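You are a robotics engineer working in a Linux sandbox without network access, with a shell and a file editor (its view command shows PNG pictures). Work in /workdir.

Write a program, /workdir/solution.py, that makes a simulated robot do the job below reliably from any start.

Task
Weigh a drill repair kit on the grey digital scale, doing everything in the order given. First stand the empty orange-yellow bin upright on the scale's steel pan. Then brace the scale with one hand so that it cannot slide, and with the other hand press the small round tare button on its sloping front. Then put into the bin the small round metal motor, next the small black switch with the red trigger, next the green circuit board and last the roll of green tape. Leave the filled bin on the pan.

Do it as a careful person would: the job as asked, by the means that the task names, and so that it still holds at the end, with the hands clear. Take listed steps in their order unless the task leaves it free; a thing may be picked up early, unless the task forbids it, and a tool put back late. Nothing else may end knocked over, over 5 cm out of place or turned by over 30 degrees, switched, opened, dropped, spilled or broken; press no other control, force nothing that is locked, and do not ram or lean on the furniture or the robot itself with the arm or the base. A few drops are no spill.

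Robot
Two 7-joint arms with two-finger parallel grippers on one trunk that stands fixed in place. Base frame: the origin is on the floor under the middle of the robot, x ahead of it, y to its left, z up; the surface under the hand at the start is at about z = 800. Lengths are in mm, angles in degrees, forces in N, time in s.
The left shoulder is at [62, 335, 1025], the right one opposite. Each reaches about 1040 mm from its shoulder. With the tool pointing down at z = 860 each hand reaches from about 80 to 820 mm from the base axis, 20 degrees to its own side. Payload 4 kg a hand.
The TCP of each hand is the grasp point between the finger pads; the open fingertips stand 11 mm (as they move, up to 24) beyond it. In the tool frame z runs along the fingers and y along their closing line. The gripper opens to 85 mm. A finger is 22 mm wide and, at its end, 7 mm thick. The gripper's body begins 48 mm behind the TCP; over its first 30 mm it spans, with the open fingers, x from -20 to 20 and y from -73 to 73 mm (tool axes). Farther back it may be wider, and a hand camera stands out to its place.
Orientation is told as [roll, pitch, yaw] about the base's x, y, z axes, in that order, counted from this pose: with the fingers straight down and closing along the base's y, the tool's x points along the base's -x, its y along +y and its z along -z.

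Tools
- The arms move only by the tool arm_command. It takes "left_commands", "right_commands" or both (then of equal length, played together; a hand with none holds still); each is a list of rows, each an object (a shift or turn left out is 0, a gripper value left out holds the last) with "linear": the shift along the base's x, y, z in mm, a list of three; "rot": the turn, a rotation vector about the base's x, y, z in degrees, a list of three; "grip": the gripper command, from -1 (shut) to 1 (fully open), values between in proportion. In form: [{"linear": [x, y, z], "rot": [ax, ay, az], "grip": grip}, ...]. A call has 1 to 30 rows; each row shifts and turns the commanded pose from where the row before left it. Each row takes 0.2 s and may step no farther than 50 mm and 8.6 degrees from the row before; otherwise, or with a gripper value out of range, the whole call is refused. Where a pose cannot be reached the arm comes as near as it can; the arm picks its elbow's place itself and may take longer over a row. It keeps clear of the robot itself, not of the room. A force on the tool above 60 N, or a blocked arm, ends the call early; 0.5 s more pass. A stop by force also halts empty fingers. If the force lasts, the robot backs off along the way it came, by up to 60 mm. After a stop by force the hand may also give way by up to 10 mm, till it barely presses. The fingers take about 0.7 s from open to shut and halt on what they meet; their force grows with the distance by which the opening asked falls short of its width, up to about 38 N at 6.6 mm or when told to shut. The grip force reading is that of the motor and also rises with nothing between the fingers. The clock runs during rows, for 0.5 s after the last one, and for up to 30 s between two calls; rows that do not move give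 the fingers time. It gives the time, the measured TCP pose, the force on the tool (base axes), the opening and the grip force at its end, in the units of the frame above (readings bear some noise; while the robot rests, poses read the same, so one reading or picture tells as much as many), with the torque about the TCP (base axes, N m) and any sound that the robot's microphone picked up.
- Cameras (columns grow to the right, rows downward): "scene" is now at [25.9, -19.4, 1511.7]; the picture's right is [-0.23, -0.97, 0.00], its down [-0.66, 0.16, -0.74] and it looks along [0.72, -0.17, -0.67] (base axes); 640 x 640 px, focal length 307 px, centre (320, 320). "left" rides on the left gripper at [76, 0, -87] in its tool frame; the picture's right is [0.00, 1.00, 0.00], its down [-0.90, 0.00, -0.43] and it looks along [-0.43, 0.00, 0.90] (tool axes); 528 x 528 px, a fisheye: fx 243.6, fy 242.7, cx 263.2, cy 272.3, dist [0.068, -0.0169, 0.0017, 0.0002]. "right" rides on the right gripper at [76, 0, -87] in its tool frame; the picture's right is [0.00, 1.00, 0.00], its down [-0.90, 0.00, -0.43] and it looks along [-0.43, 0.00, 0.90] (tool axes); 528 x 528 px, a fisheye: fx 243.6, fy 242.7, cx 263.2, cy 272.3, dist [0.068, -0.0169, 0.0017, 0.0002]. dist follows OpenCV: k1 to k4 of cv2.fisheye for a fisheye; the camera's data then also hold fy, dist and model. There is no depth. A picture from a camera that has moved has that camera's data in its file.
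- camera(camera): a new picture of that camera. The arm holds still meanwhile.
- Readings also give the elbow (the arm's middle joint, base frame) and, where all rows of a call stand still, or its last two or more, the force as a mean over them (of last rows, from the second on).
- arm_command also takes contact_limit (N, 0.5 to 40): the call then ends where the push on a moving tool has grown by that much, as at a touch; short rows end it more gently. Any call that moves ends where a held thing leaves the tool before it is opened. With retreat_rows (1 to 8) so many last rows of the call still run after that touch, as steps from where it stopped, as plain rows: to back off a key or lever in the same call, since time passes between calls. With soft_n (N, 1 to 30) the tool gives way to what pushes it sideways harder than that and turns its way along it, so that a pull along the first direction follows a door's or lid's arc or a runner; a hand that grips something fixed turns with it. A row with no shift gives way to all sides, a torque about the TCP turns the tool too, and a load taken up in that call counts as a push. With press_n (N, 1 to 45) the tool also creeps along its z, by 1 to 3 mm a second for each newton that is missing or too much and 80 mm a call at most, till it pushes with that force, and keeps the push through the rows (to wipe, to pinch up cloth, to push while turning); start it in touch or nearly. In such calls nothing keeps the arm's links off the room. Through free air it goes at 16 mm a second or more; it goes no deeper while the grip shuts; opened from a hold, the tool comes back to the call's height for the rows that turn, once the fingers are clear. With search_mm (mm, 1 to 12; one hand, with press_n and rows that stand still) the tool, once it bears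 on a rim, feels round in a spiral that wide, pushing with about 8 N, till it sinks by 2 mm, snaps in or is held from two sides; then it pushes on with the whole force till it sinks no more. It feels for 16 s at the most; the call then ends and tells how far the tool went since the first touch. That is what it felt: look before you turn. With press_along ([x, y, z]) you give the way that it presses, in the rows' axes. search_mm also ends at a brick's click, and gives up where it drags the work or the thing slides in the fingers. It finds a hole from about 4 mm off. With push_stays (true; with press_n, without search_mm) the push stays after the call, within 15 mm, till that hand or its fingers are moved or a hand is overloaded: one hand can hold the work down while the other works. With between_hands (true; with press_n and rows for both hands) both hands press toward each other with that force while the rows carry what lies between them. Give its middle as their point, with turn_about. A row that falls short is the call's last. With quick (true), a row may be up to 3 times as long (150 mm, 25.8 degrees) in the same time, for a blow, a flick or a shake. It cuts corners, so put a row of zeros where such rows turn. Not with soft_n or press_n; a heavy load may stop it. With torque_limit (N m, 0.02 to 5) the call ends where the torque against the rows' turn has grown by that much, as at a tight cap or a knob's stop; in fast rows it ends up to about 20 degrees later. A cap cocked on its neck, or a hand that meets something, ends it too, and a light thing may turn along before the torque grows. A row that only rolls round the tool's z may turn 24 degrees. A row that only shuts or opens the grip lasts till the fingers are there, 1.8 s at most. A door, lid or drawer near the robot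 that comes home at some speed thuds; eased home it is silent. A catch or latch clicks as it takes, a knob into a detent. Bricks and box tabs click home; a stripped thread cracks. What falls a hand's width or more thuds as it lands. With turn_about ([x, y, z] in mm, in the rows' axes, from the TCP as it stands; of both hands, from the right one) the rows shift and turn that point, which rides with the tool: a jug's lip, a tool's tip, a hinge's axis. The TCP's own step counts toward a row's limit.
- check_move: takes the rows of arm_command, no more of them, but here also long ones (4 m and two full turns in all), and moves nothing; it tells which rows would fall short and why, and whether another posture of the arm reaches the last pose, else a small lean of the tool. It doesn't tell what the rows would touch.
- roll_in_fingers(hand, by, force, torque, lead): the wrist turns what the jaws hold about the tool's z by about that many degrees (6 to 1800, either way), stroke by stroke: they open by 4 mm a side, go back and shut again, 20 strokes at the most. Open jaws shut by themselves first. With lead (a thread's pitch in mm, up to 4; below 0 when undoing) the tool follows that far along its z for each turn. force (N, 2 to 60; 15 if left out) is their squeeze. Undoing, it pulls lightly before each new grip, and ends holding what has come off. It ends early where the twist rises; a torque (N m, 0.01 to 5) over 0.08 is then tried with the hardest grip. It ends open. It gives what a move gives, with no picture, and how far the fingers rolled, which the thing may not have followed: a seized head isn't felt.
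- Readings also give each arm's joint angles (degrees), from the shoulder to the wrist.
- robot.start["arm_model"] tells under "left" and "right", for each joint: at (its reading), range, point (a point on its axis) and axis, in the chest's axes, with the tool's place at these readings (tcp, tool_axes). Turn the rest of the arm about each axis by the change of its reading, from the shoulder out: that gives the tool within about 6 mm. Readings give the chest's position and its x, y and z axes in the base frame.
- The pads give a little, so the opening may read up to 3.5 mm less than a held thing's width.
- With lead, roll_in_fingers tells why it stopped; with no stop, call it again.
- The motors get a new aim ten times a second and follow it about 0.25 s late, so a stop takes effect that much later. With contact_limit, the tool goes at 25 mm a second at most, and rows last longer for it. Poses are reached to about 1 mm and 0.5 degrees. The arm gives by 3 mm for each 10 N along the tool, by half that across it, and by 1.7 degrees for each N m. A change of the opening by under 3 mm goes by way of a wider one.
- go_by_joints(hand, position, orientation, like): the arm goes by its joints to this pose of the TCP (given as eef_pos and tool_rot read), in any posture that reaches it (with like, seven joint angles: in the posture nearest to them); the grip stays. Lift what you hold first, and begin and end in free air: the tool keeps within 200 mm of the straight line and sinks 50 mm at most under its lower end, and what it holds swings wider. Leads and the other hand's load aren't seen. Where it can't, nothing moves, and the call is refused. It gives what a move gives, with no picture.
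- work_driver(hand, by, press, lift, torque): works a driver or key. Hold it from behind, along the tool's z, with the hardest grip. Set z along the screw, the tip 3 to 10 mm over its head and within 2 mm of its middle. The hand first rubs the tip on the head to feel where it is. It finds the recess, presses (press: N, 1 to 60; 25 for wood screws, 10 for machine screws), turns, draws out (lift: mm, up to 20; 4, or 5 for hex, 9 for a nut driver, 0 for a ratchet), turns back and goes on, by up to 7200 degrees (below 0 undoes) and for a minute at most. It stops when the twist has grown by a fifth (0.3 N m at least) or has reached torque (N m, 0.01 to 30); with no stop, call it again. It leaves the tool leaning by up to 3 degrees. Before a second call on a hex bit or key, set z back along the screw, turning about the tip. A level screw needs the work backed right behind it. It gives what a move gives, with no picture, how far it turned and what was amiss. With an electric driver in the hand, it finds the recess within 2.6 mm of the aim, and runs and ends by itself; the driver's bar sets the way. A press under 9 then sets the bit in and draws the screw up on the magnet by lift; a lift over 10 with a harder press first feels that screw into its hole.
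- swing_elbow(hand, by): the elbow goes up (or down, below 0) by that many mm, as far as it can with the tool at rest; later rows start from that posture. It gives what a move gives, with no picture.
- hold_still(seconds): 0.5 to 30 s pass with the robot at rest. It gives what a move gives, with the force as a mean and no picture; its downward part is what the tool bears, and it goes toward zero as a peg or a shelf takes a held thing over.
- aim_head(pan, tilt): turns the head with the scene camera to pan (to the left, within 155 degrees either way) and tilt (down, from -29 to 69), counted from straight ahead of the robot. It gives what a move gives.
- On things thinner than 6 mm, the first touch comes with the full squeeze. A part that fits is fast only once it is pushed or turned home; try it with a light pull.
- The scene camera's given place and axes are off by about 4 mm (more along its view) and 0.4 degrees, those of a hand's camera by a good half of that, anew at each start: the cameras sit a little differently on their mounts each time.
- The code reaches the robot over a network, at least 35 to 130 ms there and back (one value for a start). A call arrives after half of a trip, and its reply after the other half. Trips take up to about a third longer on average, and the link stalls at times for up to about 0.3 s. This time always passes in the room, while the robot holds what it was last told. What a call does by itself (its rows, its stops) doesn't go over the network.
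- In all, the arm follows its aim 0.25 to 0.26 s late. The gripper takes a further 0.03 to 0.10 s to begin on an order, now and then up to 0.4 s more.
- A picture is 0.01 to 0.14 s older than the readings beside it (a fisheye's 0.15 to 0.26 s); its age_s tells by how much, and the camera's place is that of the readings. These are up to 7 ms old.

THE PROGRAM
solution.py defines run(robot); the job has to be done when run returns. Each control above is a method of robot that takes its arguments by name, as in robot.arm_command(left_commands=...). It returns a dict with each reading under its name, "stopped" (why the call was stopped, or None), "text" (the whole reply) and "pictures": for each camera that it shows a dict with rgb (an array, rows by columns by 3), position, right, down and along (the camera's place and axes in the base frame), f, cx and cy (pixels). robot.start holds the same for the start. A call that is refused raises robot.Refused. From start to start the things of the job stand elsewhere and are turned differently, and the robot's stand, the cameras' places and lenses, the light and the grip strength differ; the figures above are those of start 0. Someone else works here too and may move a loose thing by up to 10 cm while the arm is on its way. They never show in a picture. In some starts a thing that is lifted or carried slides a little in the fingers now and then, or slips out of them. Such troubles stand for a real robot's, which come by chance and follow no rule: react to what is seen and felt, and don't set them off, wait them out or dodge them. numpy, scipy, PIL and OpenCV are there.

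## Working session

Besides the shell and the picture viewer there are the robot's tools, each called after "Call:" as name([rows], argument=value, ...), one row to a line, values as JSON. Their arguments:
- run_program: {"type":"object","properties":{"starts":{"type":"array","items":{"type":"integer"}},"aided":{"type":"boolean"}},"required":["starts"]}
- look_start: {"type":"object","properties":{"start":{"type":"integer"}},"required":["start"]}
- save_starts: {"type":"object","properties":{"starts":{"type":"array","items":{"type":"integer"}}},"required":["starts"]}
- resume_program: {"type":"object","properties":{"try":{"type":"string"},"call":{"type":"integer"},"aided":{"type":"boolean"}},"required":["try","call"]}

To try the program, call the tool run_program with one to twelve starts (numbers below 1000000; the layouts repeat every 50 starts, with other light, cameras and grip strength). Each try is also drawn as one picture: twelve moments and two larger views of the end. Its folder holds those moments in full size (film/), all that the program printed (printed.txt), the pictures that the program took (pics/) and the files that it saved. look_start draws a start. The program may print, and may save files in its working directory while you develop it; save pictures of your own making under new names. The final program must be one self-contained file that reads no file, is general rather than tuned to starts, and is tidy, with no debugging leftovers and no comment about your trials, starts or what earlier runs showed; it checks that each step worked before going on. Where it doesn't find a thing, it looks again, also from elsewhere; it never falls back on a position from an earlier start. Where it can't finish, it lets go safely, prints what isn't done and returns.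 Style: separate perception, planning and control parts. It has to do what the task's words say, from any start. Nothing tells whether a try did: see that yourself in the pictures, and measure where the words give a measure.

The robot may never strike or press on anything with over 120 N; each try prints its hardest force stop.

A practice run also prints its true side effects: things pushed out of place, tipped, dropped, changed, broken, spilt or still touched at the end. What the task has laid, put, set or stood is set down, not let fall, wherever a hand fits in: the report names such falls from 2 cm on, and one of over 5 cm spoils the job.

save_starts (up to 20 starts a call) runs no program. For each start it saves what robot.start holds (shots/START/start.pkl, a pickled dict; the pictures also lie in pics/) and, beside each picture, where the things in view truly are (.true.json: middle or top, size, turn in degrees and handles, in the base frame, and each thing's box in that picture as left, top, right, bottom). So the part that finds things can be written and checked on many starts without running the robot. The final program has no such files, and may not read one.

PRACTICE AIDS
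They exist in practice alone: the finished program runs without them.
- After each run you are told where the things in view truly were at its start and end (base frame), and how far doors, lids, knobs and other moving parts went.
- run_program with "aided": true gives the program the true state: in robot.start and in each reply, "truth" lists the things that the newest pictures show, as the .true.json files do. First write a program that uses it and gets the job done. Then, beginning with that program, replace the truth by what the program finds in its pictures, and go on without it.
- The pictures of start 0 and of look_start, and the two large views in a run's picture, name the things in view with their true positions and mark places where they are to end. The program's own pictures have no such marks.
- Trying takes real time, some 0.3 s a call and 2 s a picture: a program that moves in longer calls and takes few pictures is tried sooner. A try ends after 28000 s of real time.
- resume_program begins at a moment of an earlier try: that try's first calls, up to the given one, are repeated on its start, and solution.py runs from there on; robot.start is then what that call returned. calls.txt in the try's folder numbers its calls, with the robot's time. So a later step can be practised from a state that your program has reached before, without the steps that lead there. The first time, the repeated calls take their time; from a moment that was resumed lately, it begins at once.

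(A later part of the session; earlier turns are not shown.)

Call:
run_program(starts=[327,328,329,330,331,332,333,334,335,336,337,338], aided=false)

```text
start 327: the program ran to its end; ended at 325 s after 146 calls; force stops 0; side effects: none; picture: runs/026_start327/film.png
truly, at the start (base frame, mm): parts bin middle [821.0, -305.0, 825.0], turned 121.0 degrees; counting scale pan top [900.0, 75.0, 905.0], turned -90.0 degrees; counting scale middle [880.0, 75.0, 1010.0], turned -90.0 degrees; counting scale tare button middle [736.0, 15.0, 864.0], slid to -0.0 (shut 0.0, open 2.0); drill motor middle [644.0, 329.0, 828.0], turned -25.0 degrees; trigger switch middle [659.0, 160.0, 809.0], turned -168.0 degrees; controller board middle [575.0, -70.0, 809.0], turned 14.0 degrees; insulating tape middle [617.0, 46.0, 809.0], turned 96.0 degrees; switch trigger middle [627.0, 150.0, 809.0], slid to -0.0 (shut 0.0, open 7.0); motor pinion middle [644.0, 329.0, 872.0], slid to 0.0 (shut 0.0, open 6.0)
truly, at the end (base frame, mm): parts bin middle [885.0, 74.0, 930.0], turned 90.0 degrees; counting scale pan top [900.0, 75.0, 905.0], turned -90.0 degrees; counting scale middle [880.0, 75.0, 1010.0], turned -90.0 degrees; counting scale tare button middle [736.0, 15.0, 864.0], slid to -0.0 (shut 0.0, open 2.0); drill motor middle [920.0, 129.0, 936.0], turned -90.0 degrees; trigger switch middle [929.0, 64.0, 917.0], turned 180.0 degrees; controller board middle [879.0, 23.0, 917.0], turned -23.0 degrees; insulating tape middle [858.0, 63.0, 929.0], turned -167.0 degrees
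truly, parts that move: counting scale tare button slides from 0 (shut) to 2 (open) mm: -0 at the start, -0 to 2 on the way, -0 at the end; switch trigger slides from 0 (shut) to 7 (open) mm: -0 at the start, -0 to -0 on the way, -0 at the end; motor pinion slides from 0 (shut) to 6 (open) mm: 0 at the start, 0 to 0 on the way, 0 at the end; crib counter first drawer slides from 0 (shut) to 320 (open) mm: 0 at the start, 0 to 0 on the way, 0 at the end; third left small parts cabinet drawer slides from 0 (shut) to 125 (open) mm: 0 at the start, 0 to 0 on the way, 0 at the end; second left small parts cabinet drawer slides from 0 (shut) to 125 (open) mm: 0 at the start, 0 to 0 on the way, 0 at the end; bottom left small parts cabinet drawer slides from 0 (shut) to 125 (open) mm: 0 at the start, 0 to 0 on the way, 0 at the end; top left small parts cabinet drawer slides from 0 (shut) to 125 (open) mm: 0 at the start, 0 to 0 on the way, 0 at the end
Trying again because the board has slipped out of the fingers.
Trying again because the fingers have missed the board.
The bin stands on the tared scale with the motor, the switch, the board and the tape in it.

start 328: the program ran to its end; ended at 279 s after 118 calls; force stops 0; side effects: none; picture: runs/026_start328/film.png
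truly, at the start (base frame, mm): parts bin middle [680.0, -389.0, 825.0], turned -13.0 degrees; counting scale pan top [816.0, -57.0, 905.0], turned -91.0 degrees; counting scale middle [796.0, -56.0, 1010.0], turned -91.0 degrees; counting scale tare button middle [651.0, -112.0, 864.0], slid to -0.0 (shut 0.0, open 2.0); drill motor middle [400.0, 333.0, 828.0], turned -70.0 degrees; trigger switch middle [398.0, -178.0, 809.0], turned -6.0 degrees; controller board middle [499.0, -447.0, 809.0], turned 24.0 degrees; insulating tape middle [447.0, -96.0, 809.0], turned 69.0 degrees; switch trigger middle [431.0, -178.0, 809.0], slid to -0.0 (shut 0.0, open 7.0); motor pinion middle [400.0, 333.0, 872.0], slid to 0.0 (shut 0.0, open 6.0); crib counter first drawer middle [538.0, -100.0, 696.0], slid to 0.0 (shut 0.0, open 320.0)
truly, at the end (base frame, mm): parts bin middle [794.0, -68.0, 930.0], turned 88.0 degrees; counting scale pan top [816.0, -57.0, 905.0], turned -92.0 degrees; counting scale middle [796.0, -56.0, 1010.0], turned -92.0 degrees; counting scale tare button middle [651.0, -112.0, 864.0], slid to -0.0 (shut 0.0, open 2.0); drill motor middle [829.0, -127.0, 936.0], turned 145.0 degrees; trigger switch middle [773.0, -25.0, 917.0], turned 178.0 degrees; controller board middle [788.0, -97.0, 917.0], turned 42.0 degrees; insulating tape middle [824.0, -26.0, 917.0], turned -18.0 degrees
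truly, parts that move: counting scale tare button slides from 0 (shut) to 2 (open) mm: -0 at the start, -0 to 2 on the way, -0 at the end; switch trigger slides from 0 (shut) to 7 (open) mm: -0 at the start, -0 to -0 on the way, -0 at the end; motor pinion slides from 0 (shut) to 6 (open) mm: 0 at the start, 0 to 0 on the way, 0 at the end; crib counter first drawer slides from 0 (shut) to 320 (open) mm: 0 at the start, 0 to 0 on the way, 0 at the end; third left small parts cabinet drawer slides from 0 (shut) to 125 (open) mm: 0 at the start, 0 to 0 on the way, 0 at the end; second left small parts cabinet drawer slides from 0 (shut) to 125 (open) mm: 0 at the start, 0 to 0 on the way, 0 at the end; bottom left small parts cabinet drawer slides from 0 (shut) to 125 (open) mm: 0 at the start, 0 to 0 on the way, 0 at the end; top left small parts cabinet drawer slides from 0 (shut) to 125 (open) mm: 0 at the start, 0 to 0 on the way, 0 at the end
Trying again because the board has slipped out of the fingers.
The bin stands on the tared scale with the motor, the switch, the board and the tape in it.

start 329: the program ran to its end; ended at 258 s after 111 calls; force stops 0; side effects: none; picture: runs/026_start329/film.png
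truly, at the start (base frame, mm): parts bin middle [642.0, -370.0, 825.0], turned 96.0 degrees; counting scale pan top [771.0, 50.0, 905.0], turned -90.0 degrees; counting scale middle [751.0, 50.0, 1010.0], turned -90.0 degrees; counting scale tare button middle [607.0, -10.0, 864.0], slid to -0.0 (shut 0.0, open 2.0); drill motor middle [304.0, 287.0, 828.0], turned -156.0 degrees; trigger switch middle [359.0, 115.0, 809.0], turned -151.0 degrees; controller board middle [460.0, -189.0, 809.0], turned 156.0 degrees; insulating tape middle [474.0, 31.0, 809.0], turned -138.0 degrees; motor pinion middle [304.0, 287.0, 872.0], slid to 0.0 (shut 0.0, open 6.0); switch trigger middle [332.0, 96.0, 809.0], slid to -0.0 (shut 0.0, open 7.0)
truly, at the end (base frame, mm): parts bin middle [763.0, 49.0, 930.0], turned 85.0 degrees; counting scale pan top [771.0, 50.0, 905.0], turned -90.0 degrees; counting scale middle [751.0, 50.0, 1010.0], turned -90.0 degrees; counting scale tare button middle [607.0, -10.0, 864.0], slid to -0.0 (shut 0.0, open 2.0); drill motor middle [726.0, 105.0, 936.0], turned 122.0 degrees; trigger switch middle [746.0, 37.0, 917.0], turned 130.0 degrees; controller board middle [789.0, 100.0, 917.0], turned 175.0 degrees; insulating tape middle [781.0, -6.0, 917.0], turned -83.0 degrees
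truly, parts that move: counting scale tare button slides from 0 (shut) to 2 (open) mm: -0 at the start, -0 to 2 on the way, -0 at the end; motor pinion slides from 0 (shut) to 6 (open) mm: 0 at the start, 0 to 0 on the way, 0 at the end; switch trigger slides from 0 (shut) to 7 (open) mm: -0 at the start, -0 to -0 on the way, -0 at the end; crib counter first drawer slides from 0 (shut) to 320 (open) mm: 0 at the start, 0 to 0 on the way, 0 at the end; second left small parts cabinet drawer slides from 0 (shut) to 125 (open) mm: 0 at the start, 0 to 0 on the way, 0 at the end; third left small parts cabinet drawer slides from 0 (shut) to 125 (open) mm: 0 at the start, 0 to 0 on the way, 0 at the end; second second small parts cabinet drawer slides from 0 (shut) to 125 (open) mm: 0 at the start, 0 to 0 on the way, 0 at the end; third second small parts cabinet drawer slides from 0 (shut) to 125 (open) mm: 0 at the start, 0 to 0 on the way, 0 at the end
The bin stands on the tared scale with the motor, the switch, the board and the tape in it.

start 330: the program ran to its end; ended at 249 s after 107 calls; force stops 0; side effects: none; picture: runs/026_start330/film.png
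truly, at the start (base frame, mm): parts bin middle [659.0, -409.0, 825.0], turned -154.0 degrees; counting scale pan top [750.0, -58.0, 905.0], turned -90.0 degrees; counting scale middle [730.0, -58.0, 1010.0], turned -90.0 degrees; counting scale tare button middle [586.0, -118.0, 864.0], slid to -0.0 (shut 0.0, open 2.0); drill motor middle [621.0, 215.0, 828.0], turned -21.0 degrees; trigger switch middle [519.0, 123.0, 809.0], turned -4.0 degrees; controller board middle [335.0, -292.0, 809.0], turned 20.0 degrees; insulating tape middle [421.0, -137.0, 809.0], turned -127.0 degrees; motor pinion middle [621.0, 215.0, 872.0], slid to 0.0 (shut 0.0, open 6.0); switch trigger middle [552.0, 123.0, 809.0], slid to -0.0 (shut 0.0, open 7.0); crib counter first drawer middle [438.0, -50.0, 696.0], slid to 0.0 (shut 0.0, open 320.0); clipboard middle [480.0, -858.0, 809.0], turned -10.0 degrees
truly, at the end (base frame, mm): parts bin middle [744.0, -65.0, 930.0], turned -84.0 degrees; counting scale pan top [750.0, -58.0, 905.0], turned -90.0 degrees; counting scale middle [730.0, -58.0, 1010.0], turned -90.0 degrees; counting scale tare button middle [586.0, -118.0, 864.0], slid to -0.0 (shut 0.0, open 2.0); drill motor middle [776.0, -32.0, 936.0], turned -94.0 degrees; trigger switch middle [772.0, -116.0, 917.0], turned 5.0 degrees; controller board middle [718.0, -10.0, 917.0], turned 165.0 degrees; insulating tape middle [721.0, -85.0, 917.0], turned 148.0 degrees
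truly, parts that move: counting scale tare button slides from 0 (shut) to 2 (open) mm: -0 at the start, -0 to 2 on the way, -0 at the end; motor pinion slides from 0 (shut) to 6 (open) mm: 0 at the start, 0 to 0 on the way, 0 at the end; switch trigger slides from 0 (shut) to 7 (open) mm: -0 at the start, -0 to -0 on the way, -0 at the end; crib counter first drawer slides from 0 (shut) to 320 (open) mm: 0 at the start, 0 to 0 on the way, 0 at the end; third left small parts cabinet drawer slides from 0 (shut) to 125 (open) mm: 0 at the start, 0 to 0 on the way, 0 at the end; second left small parts cabinet drawer slides from 0 (shut) to 125 (open) mm: 0 at the start, 0 to 0 on the way, 0 at the end; third second small parts cabinet drawer slides from 0 (shut) to 125 (open) mm: 0 at the start, 0 to 0 on the way, 0 at the end; second second small parts cabinet drawer slides from 0 (shut) to 125 (open) mm: 0 at the start, 0 to 0 on the way, 0 at the end
The bin stands on the tared scale with the motor, the switch, the board and the tape in it.

start 331: the program ran to its end; ended at 307 s after 127 calls; force stops 0; side effects: none; picture: runs/026_start331/film.png
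truly, at the start (base frame, mm): parts bin middle [461.0, -306.0, 825.0], turned -51.0 degrees; counting scale pan top [825.0, 62.0, 905.0], turned -98.0 degrees; counting scale middle [805.0, 65.0, 1010.0], turned -98.0 degrees; counting scale tare button middle [654.0, 27.0, 864.0], slid to -0.0 (shut 0.0, open 2.0); drill motor middle [425.0, 353.0, 828.0], turned 77.0 degrees; trigger switch middle [390.0, 88.0, 809.0], turned -90.0 degrees; controller board middle [474.0, 69.0, 809.0], turned -67.0 degrees; insulating tape middle [486.0, 190.0, 809.0], turned -13.0 degrees; motor pinion middle [425.0, 353.0, 872.0], slid to 0.0 (shut 0.0, open 6.0); switch trigger middle [393.0, 55.0, 809.0], slid to -0.0 (shut 0.0, open 7.0)
truly, at the end (base frame, mm): parts bin middle [808.0, 79.0, 930.0], turned 81.0 degrees; counting scale pan top [825.0, 62.0, 905.0], turned -98.0 degrees; counting scale middle [805.0, 65.0, 1010.0], turned -98.0 degrees; counting scale tare button middle [655.0, 27.0, 864.0], slid to -0.0 (shut 0.0, open 2.0); drill motor middle [837.0, 21.0, 936.0], turned -42.0 degrees; trigger switch middle [821.0, 90.0, 917.0], turned -32.0 degrees; controller board middle [773.0, 32.0, 917.0], turned 171.0 degrees; insulating tape middle [784.0, 129.0, 917.0], turned 58.0 degrees
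truly, parts that move: counting scale tare button slides from 0 (shut) to 2 (open) mm: -0 at the start, -0 to 2 on the way, -0 at the end; motor pinion slides from 0 (shut) to 6 (open) mm: 0 at the start, 0 to 0 on the way, 0 at the end; switch trigger slides from 0 (shut) to 7 (open) mm: -0 at the start, -0 to -0 on the way, -0 at the end; crib counter first drawer slides from 0 (shut) to 320 (open) mm: 0 at the start, 0 to 0 on the way, 0 at the end; top left small parts cabinet drawer slides from 0 (shut) to 125 (open) mm: 0 at the start, 0 to 0 on the way, 0 at the end; second left small parts cabinet drawer slides from 0 (shut) to 125 (open) mm: 0 at the start, 0 to 0 on the way, 0 at the end; third left small parts cabinet drawer slides from 0 (shut) to 125 (open) mm: 0 at the start, 0 to 0 on the way, 0 at the end; bottom left small parts cabinet drawer slides from 0 (shut) to 125 (open) mm: 0 at the start, 0 to 0 on the way, 0 at the end
Trying again because the board has slipped out of the fingers.
The bin stands on the tared scale with the motor, the switch, the board and the tape in it.

start 332: the program ran to its end; ended at 259 s after 111 calls; force stops 0; side effects: none; picture: runs/026_start332/film.png
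truly, at the start (base frame, mm): parts bin middle [527.0, -465.0, 825.0], turned 50.0 degrees; counting scale pan top [774.0, -14.0, 905.0], turned -95.0 degrees; counting scale middle [755.0, -12.0, 1010.0], turned -95.0 degrees; counting scale tare button middle [606.0, -59.0, 864.0], slid to -0.0 (shut 0.0, open 2.0); drill motor middle [484.0, 324.0, 828.0], turned 91.0 degrees; trigger switch middle [268.0, 9.0, 809.0], turned 44.0 degrees; controller board middle [344.0, -346.0, 809.0], turned -122.0 degrees; insulating tape middle [477.0, -142.0, 809.0], turned 157.0 degrees; motor pinion middle [484.0, 324.0, 872.0], slid to 0.0 (shut 0.0, open 6.0); switch trigger middle [289.0, 34.0, 809.0], slid to -0.0 (shut 0.0, open 7.0); top left small parts cabinet drawer middle [835.0, -405.0, 1048.0], slid to 0.0 (shut 0.0, open 125.0); second left small parts cabinet drawer middle [835.0, -405.0, 975.0], slid to 0.0 (shut 0.0, open 125.0); crib counter first drawer middle [388.0, -50.0, 696.0], slid to 0.0 (shut 0.0, open 320.0); top second small parts cabinet drawer middle [835.0, -502.0, 1048.0], slid to 0.0 (shut 0.0, open 125.0); third left small parts cabinet drawer middle [835.0, -405.0, 902.0], slid to 0.0 (shut 0.0, open 125.0); second second small parts cabinet drawer middle [835.0, -502.0, 975.0], slid to 0.0 (shut 0.0, open 125.0)
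truly, at the end (base frame, mm): parts bin middle [757.0, -34.0, 930.0], turned 85.0 degrees; counting scale pan top [774.0, -14.0, 905.0], turned -95.0 degrees; counting scale middle [755.0, -12.0, 1010.0], turned -95.0 degrees; counting scale tare button middle [606.0, -59.0, 864.0], slid to -0.0 (shut 0.0, open 2.0); drill motor middle [794.0, -37.0, 936.0], turned -12.0 degrees; trigger switch middle [778.0, 10.0, 917.0], turned 130.0 degrees; controller board middle [781.0, -89.0, 917.0], turned -5.0 degrees; insulating tape middle [731.0, -34.0, 917.0], turned 72.0 degrees
truly, parts that move: counting scale tare button slides from 0 (shut) to 2 (open) mm: -0 at the start, -0 to 2 on the way, -0 at the end; motor pinion slides from 0 (shut) to 6 (open) mm: 0 at the start, 0 to 0 on the way, 0 at the end; switch trigger slides from 0 (shut) to 7 (open) mm: -0 at the start, -0 to -0 on the way, -0 at the end; top left small parts cabinet drawer slides from 0 (shut) to 125 (open) mm: 0 at the start, 0 to 0 on the way, 0 at the end; second left small parts cabinet drawer slides from 0 (shut) to 125 (open) mm: 0 at the start, 0 to 0 on the way, 0 at the end; crib counter first drawer slides from 0 (shut) to 320 (open) mm: 0 at the start, 0 to 0 on the way, 0 at the end; top second small parts cabinet drawer slides from 0 (shut) to 125 (open) mm: 0 at the start, 0 to 0 on the way, 0 at the end; third left small parts cabinet drawer slides from 0 (shut) to 125 (open) mm: 0 at the start, 0 to 0 on the way, 0 at the end
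The bin stands on the tared scale with the motor, the switch, the board and the tape in it.

start 333: the program ran to its end; ended at 279 s after 116 calls; force stops 0; side effects: none; picture: runs/026_start333/film.png
truly, at the start (base frame, mm): parts bin middle [528.0, -314.0, 825.0], turned -107.0 degrees; counting scale pan top [934.0, 29.0, 905.0], turned -85.0 degrees; counting scale middle [914.0, 28.0, 1010.0], turned -85.0 degrees; counting scale tare button middle [776.0, -43.0, 864.0], slid to -0.0 (shut 0.0, open 2.0); drill motor middle [687.0, 299.0, 828.0], turned -141.0 degrees; trigger switch middle [459.0, 13.0, 809.0], turned -102.0 degrees; controller board middle [648.0, -148.0, 809.0], turned -169.0 degrees; insulating tape middle [631.0, 77.0, 809.0], turned 91.0 degrees; switch trigger middle [455.0, -20.0, 809.0], slid to -0.0 (shut 0.0, open 7.0)
truly, at the end (base frame, mm): parts bin middle [926.0, 59.0, 930.0], turned -96.0 degrees; counting scale pan top [934.0, 29.0, 905.0], turned -85.0 degrees; counting scale middle [914.0, 28.0, 1010.0], turned -85.0 degrees; counting scale tare button middle [776.0, -43.0, 864.0], slid to -0.0 (shut 0.0, open 2.0); drill motor middle [973.0, 76.0, 936.0], turned 108.0 degrees; trigger switch middle [943.0, 115.0, 917.0], turned 17.0 degrees; controller board middle [899.0, 70.0, 917.0], turned 172.0 degrees; insulating tape middle [941.0, 11.0, 917.0], turned -177.0 degrees
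truly, parts that move: counting scale tare button slides from 0 (shut) to 2 (open) mm: -0 at the start, -0 to 2 on the way, -0 at the end; switch trigger slides from 0 (shut) to 7 (open) mm: -0 at the start, -0 to -0 on the way, -0 at the end; crib counter first drawer slides from 0 (shut) to 320 (open) mm: 0 at the start, 0 to 0 on the way, 0 at the end; motor pinion slides from 0 (shut) to 6 (open) mm: 0 at the start, 0 to 0 on the way, 0 at the end; top left small parts cabinet drawer slides from 0 (shut) to 125 (open) mm: 0 at the start, 0 to 0 on the way, 0 at the end; second left small parts cabinet drawer slides from 0 (shut) to 125 (open) mm: 0 at the start, 0 to 0 on the way, 0 at the end; third left small parts cabinet drawer slides from 0 (shut) to 125 (open) mm: 0 at the start, 0 to 0 on the way, 0 at the end; bottom left small parts cabinet drawer slides from 0 (shut) to 125 (open) mm: 0 at the start, 0 to 0 on the way, 0 at the end
The bin stands on the tared scale with the motor, the switch, the board and the tape in it.

start 334: the program ran to its end; ended at 280 s after 122 calls; force stops 0; side effects: none; picture: runs/026_start334/film.png
truly, at the start (base frame, mm): parts bin middle [525.0, -366.0, 825.0], turned 113.0 degrees; counting scale pan top [739.0, -42.0, 905.0], turned -99.0 degrees; counting scale middle [719.0, -39.0, 1010.0], turned -99.0 degrees; counting scale tare button middle [568.0, -77.0, 864.0], slid to -0.0 (shut 0.0, open 2.0); drill motor middle [352.0, 331.0, 828.0], turned -9.0 degrees; trigger switch middle [246.0, 335.0, 809.0], turned -155.0 degrees; controller board middle [358.0, -139.0, 809.0], turned 34.0 degrees; insulating tape middle [357.0, 223.0, 809.0], turned -3.0 degrees; motor pinion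 middle [352.0, 331.0, 872.0], slid to 0.0 (shut 0.0, open 6.0); switch trigger middle [217.0, 319.0, 810.0], slid to -0.0 (shut 0.0, open 7.0)
truly, at the end (base frame, mm): parts bin middle [726.0, -47.0, 930.0], turned 81.0 degrees; counting scale pan top [739.0, -42.0, 905.0], turned -99.0 degrees; counting scale middle [719.0, -39.0, 1010.0], turned -99.0 degrees; counting scale tare button middle [568.0, -77.0, 864.0], slid to -0.0 (shut 0.0, open 2.0); drill motor middle [678.0, -87.0, 936.0], turned -90.0 degrees; trigger switch middle [708.0, -31.0, 917.0], turned -54.0 degrees; controller board middle [752.0, 5.0, 917.0], turned 147.0 degrees; insulating tape middle [748.0, -95.0, 917.0], turned -155.0 degrees
truly, parts that move: counting scale tare button slides from 0 (shut) to 2 (open) mm: -0 at the start, -0 to 2 on the way, -0 at the end; motor pinion slides from 0 (shut) to 6 (open) mm: 0 at the start, 0 to 0 on the way, 0 at the end; switch trigger slides from 0 (shut) to 7 (open) mm: -0 at the start, -0 to -0 on the way, -0 at the end; crib counter first drawer slides from 0 (shut) to 320 (open) mm: 0 at the start, 0 to 0 on the way, 0 at the end; third left small parts cabinet drawer slides from 0 (shut) to 125 (open) mm: 0 at the start, 0 to 0 on the way, 0 at the end; second left small parts cabinet drawer slides from 0 (shut) to 125 (open) mm: 0 at the start, 0 to 0 on the way, 0 at the end; third second small parts cabinet drawer slides from 0 (shut) to 125 (open) mm: 0 at the start, 0 to 0 on the way, 0 at the end; second second small parts cabinet drawer slides from 0 (shut) to 125 (open) mm: 0 at the start, 0 to 0 on the way, 0 at the end
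Trying again because the bin is not where it was seen.
The bin stands on the tared scale with the motor, the switch, the board and the tape in it.

start 335: the program ran to its end; ended at 272 s after 125 calls; force stops 0; side effects: none; picture: runs/026_start335/film.png
truly, at the start (base frame, mm): parts bin middle [592.0, -393.0, 825.0], turned 169.0 degrees; counting scale pan top [700.0, 102.0, 905.0], turned -90.0 degrees; counting scale middle [680.0, 102.0, 1010.0], turned -90.0 degrees; counting scale tare button middle [536.0, 42.0, 864.0], slid to -0.0 (shut 0.0, open 2.0); drill motor middle [366.0, 158.0, 828.0], turned 160.0 degrees; trigger switch middle [393.0, 232.0, 809.0], turned -163.0 degrees; controller board middle [350.0, -126.0, 809.0], turned 149.0 degrees; insulating tape middle [402.0, 35.0, 809.0], turned -164.0 degrees; motor pinion middle [366.0, 158.0, 872.0], slid to 0.0 (shut 0.0, open 6.0); switch trigger middle [362.0, 219.0, 809.0], slid to -0.0 (shut 0.0, open 7.0)
truly, at the end (base frame, mm): parts bin middle [703.0, 103.0, 930.0], turned -106.0 degrees; counting scale pan top [700.0, 102.0, 905.0], turned -90.0 degrees; counting scale middle [680.0, 102.0, 1010.0], turned -90.0 degrees; counting scale tare button middle [536.0, 42.0, 864.0], slid to -0.0 (shut 0.0, open 2.0); drill motor middle [746.0, 140.0, 936.0], turned -118.0 degrees; trigger switch middle [699.0, 151.0, 917.0], turned 164.0 degrees; controller board middle [684.0, 96.0, 917.0], turned 6.0 degrees; insulating tape middle [700.0, 41.0, 917.0], turned 179.0 degrees
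truly, parts that move: counting scale tare button slides from 0 (shut) to 2 (open) mm: -0 at the start, -0 to 2 on the way, -0 at the end; motor pinion slides from 0 (shut) to 6 (open) mm: 0 at the start, 0 to 0 on the way, 0 at the end; switch trigger slides from 0 (shut) to 7 (open) mm: -0 at the start, -0 to -0 on the way, -0 at the end; crib counter first drawer slides from 0 (shut) to 320 (open) mm: 0 at the start, 0 to 0 on the way, 0 at the end; second left small parts cabinet drawer slides from 0 (shut) to 125 (open) mm: 0 at the start, 0 to 0 on the way, 0 at the end; third left small parts cabinet drawer slides from 0 (shut) to 125 (open) mm: 0 at the start, 0 to 0 on the way, 0 at the end; second second small parts cabinet drawer slides from 0 (shut) to 125 (open) mm: 0 at the start, 0 to 0 on the way, 0 at the end; third second small parts cabinet drawer slides from 0 (shut) to 125 (open) mm: 0 at the start, 0 to 0 on the way, 0 at the end
Trying again because the bin has slipped out of the fingers.
Trying again because the board is not where it was seen.
The bin stands on the tared scale with the motor, the switch, the board and the tape in it.

start 336: the program ran to its end; ended at 297 s after 122 calls; force stops 0; side effects: none; picture: runs/026_start336/film.png
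truly, at the start (base frame, mm): parts bin middle [672.0, -356.0, 825.0], turned -60.0 degrees; counting scale pan top [858.0, 62.0, 905.0], turned -94.0 degrees; counting scale middle [838.0, 64.0, 1010.0], turned -94.0 degrees; counting scale tare button middle [691.0, 14.0, 864.0], slid to -0.0 (shut 0.0, open 2.0); drill motor middle [414.0, 194.0, 828.0], turned -177.0 degrees; trigger switch middle [480.0, 321.0, 809.0], turned 121.0 degrees; controller board middle [502.0, -354.0, 809.0], turned 156.0 degrees; insulating tape middle [420.0, -50.0, 809.0], turned 62.0 degrees; motor pinion middle [414.0, 194.0, 872.0], slid to 0.0 (shut 0.0, open 6.0); switch trigger middle [460.0, 348.0, 809.0], slid to -0.0 (shut 0.0, open 7.0)
truly, at the end (base frame, mm): parts bin middle [834.0, 66.0, 930.0], turned -94.0 degrees; counting scale pan top [858.0, 62.0, 905.0], turned -94.0 degrees; counting scale middle [838.0, 64.0, 1010.0], turned -94.0 degrees; counting scale tare button middle [691.0, 14.0, 864.0], slid to -0.0 (shut 0.0, open 2.0); drill motor middle [871.0, 7.0, 936.0], turned -78.0 degrees; trigger switch middle [855.0, 60.0, 917.0], turned -4.0 degrees; controller board middle [835.0, 118.0, 917.0], turned -4.0 degrees; insulating tape middle [805.0, 39.0, 917.0], turned 163.0 degrees
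truly, parts that move: counting scale tare button slides from 0 (shut) to 2 (open) mm: -0 at the start, -0 to 2 on the way, -0 at the end; motor pinion slides from 0 (shut) to 6 (open) mm: 0 at the start, 0 to 0 on the way, 0 at the end; switch trigger slides from 0 (shut) to 7 (open) mm: -0 at the start, -0 to -0 on the way, -0 at the end; crib counter first drawer slides from 0 (shut) to 320 (open) mm: 0 at the start, 0 to 0 on the way, 0 at the end; second second small parts cabinet drawer slides from 0 (shut) to 125 (open) mm: 0 at the start, 0 to 0 on the way, 0 at the end; third second small parts cabinet drawer slides from 0 (shut) to 125 (open) mm: 0 at the start, 0 to 0 on the way, 0 at the end; second left small parts cabinet drawer slides from 0 (shut) to 125 (open) mm: 0 at the start, 0 to 0 on the way, 0 at the end; third left small parts cabinet drawer slides from 0 (shut) to 125 (open) mm: 0 at the start, 0 to 0 on the way, 0 at the end
The bin stands on the tared scale with the motor, the switch, the board and the tape in it.

start 337: the program ran to its end; ended at 264 s after 110 calls; force stops 0; side effects: none; picture: runs/026_start337/film.png
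truly, at the start (base frame, mm): parts bin middle [658.0, -401.0, 825.0], turned -130.0 degrees; counting scale pan top [853.0, 21.0, 905.0], turned -88.0 degrees; counting scale middle [833.0, 21.0, 1010.0], turned -88.0 degrees; counting scale tare button middle [691.0, -43.0, 864.0], slid to -0.0 (shut 0.0, open 2.0); drill motor middle [436.0, 415.0, 828.0], turned 51.0 degrees; trigger switch middle [577.0, 312.0, 809.0], turned -155.0 degrees; controller board middle [524.0, -210.0, 809.0], turned 95.0 degrees; insulating tape middle [571.0, 167.0, 809.0], turned 113.0 degrees; motor pinion middle [436.0, 415.0, 872.0], slid to 0.0 (shut 0.0, open 6.0); switch trigger middle [548.0, 295.0, 809.0], slid to -0.0 (shut 0.0, open 7.0)
truly, at the end (base frame, mm): parts bin middle [833.0, 30.0, 930.0], turned -88.0 degrees; counting scale pan top [853.0, 21.0, 905.0], turned -88.0 degrees; counting scale middle [833.0, 21.0, 1010.0], turned -88.0 degrees; counting scale tare button middle [691.0, -43.0, 864.0], slid to -0.0 (shut 0.0, open 2.0); drill motor middle [873.0, -22.0, 936.0], turned -50.0 degrees; trigger switch middle [806.0, 73.0, 917.0], turned -178.0 degrees; controller board middle [813.0, 2.0, 917.0], turned 159.0 degrees; insulating tape middle [859.0, 70.0, 917.0], turned 49.0 degrees
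truly, parts that move: counting scale tare button slides from 0 (shut) to 2 (open) mm: -0 at the start, -0 to 2 on the way, -0 at the end; motor pinion slides from 0 (shut) to 6 (open) mm: 0 at the start, 0 to 0 on the way, 0 at the end; switch trigger slides from 0 (shut) to 7 (open) mm: -0 at the start, -0 to -0 on the way, -0 at the end; crib counter first drawer slides from 0 (shut) to 320 (open) mm: 0 at the start, 0 to 0 on the way, 0 at the end; second second small parts cabinet drawer slides from 0 (shut) to 125 (open) mm: 0 at the start, 0 to 0 on the way, 0 at the end; third second small parts cabinet drawer slides from 0 (shut) to 125 (open) mm: 0 at the start, 0 to 0 on the way, 0 at the end; second left small parts cabinet drawer slides from 0 (shut) to 125 (open) mm: 0 at the start, 0 to 0 on the way, 0 at the end; third left small parts cabinet drawer slides from 0 (shut) to 125 (open) mm: 0 at the start, 0 to 0 on the way, 0 at the end
The bin stands on the tared scale with the motor, the switch, the board and the tape in it.

start 338: the program ran to its end; ended at 242 s after 105 calls; force stops 0; side effects: none; picture: runs/026_start338/film.png
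truly, at the start (base frame, mm): parts bin middle [451.0, -237.0, 825.0], turned 54.0 degrees; counting scale pan top [800.0, 185.0, 905.0], turned -90.0 degrees; counting scale middle [780.0, 185.0, 1010.0], turned -90.0 degrees; counting scale tare button middle [636.0, 125.0, 864.0], slid to -0.0 (shut 0.0, open 2.0); drill motor middle [679.0, 389.0, 828.0], turned -107.0 degrees; trigger switch middle [448.0, 363.0, 809.0], turned -111.0 degrees; controller board middle [430.0, 81.0, 809.0], turned 95.0 degrees; insulating tape middle [536.0, -24.0, 809.0], turned 87.0 degrees; switch trigger middle [439.0, 331.0, 809.0], slid to -0.0 (shut 0.0, open 7.0); motor pinion middle [679.0, 389.0, 872.0], slid to 0.0 (shut 0.0, open 6.0)
truly, at the end (base frame, mm): parts bin middle [787.0, 183.0, 930.0], turned 85.0 degrees; counting scale pan top [800.0, 185.0, 905.0], turned -90.0 degrees; counting scale middle [780.0, 185.0, 1010.0], turned -90.0 degrees; counting scale tare button middle [636.0, 125.0, 864.0], slid to -0.0 (shut 0.0, open 2.0); drill motor middle [829.0, 232.0, 936.0], turned -85.0 degrees; trigger switch middle [768.0, 172.0, 917.0], turned 176.0 degrees; controller board middle [770.0, 237.0, 917.0], turned 175.0 degrees; insulating tape middle [807.0, 127.0, 917.0], turned 115.0 degrees
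truly, parts that move: counting scale tare button slides from 0 (shut) to 2 (open) mm: -0 at the start, -0 to 2 on the way, -0 at the end; switch trigger slides from 0 (shut) to 7 (open) mm: -0 at the start, -0 to -0 on the way, -0 at the end; motor pinion slides from 0 (shut) to 6 (open) mm: 0 at the start, 0 to 0 on the way, 0 at the end; crib counter first drawer slides from 0 (shut) to 320 (open) mm: 0 at the start, 0 to 0 on the way, 0 at the end
The bin stands on the tared scale with the motor, the switch, the board and the tape in it.
```

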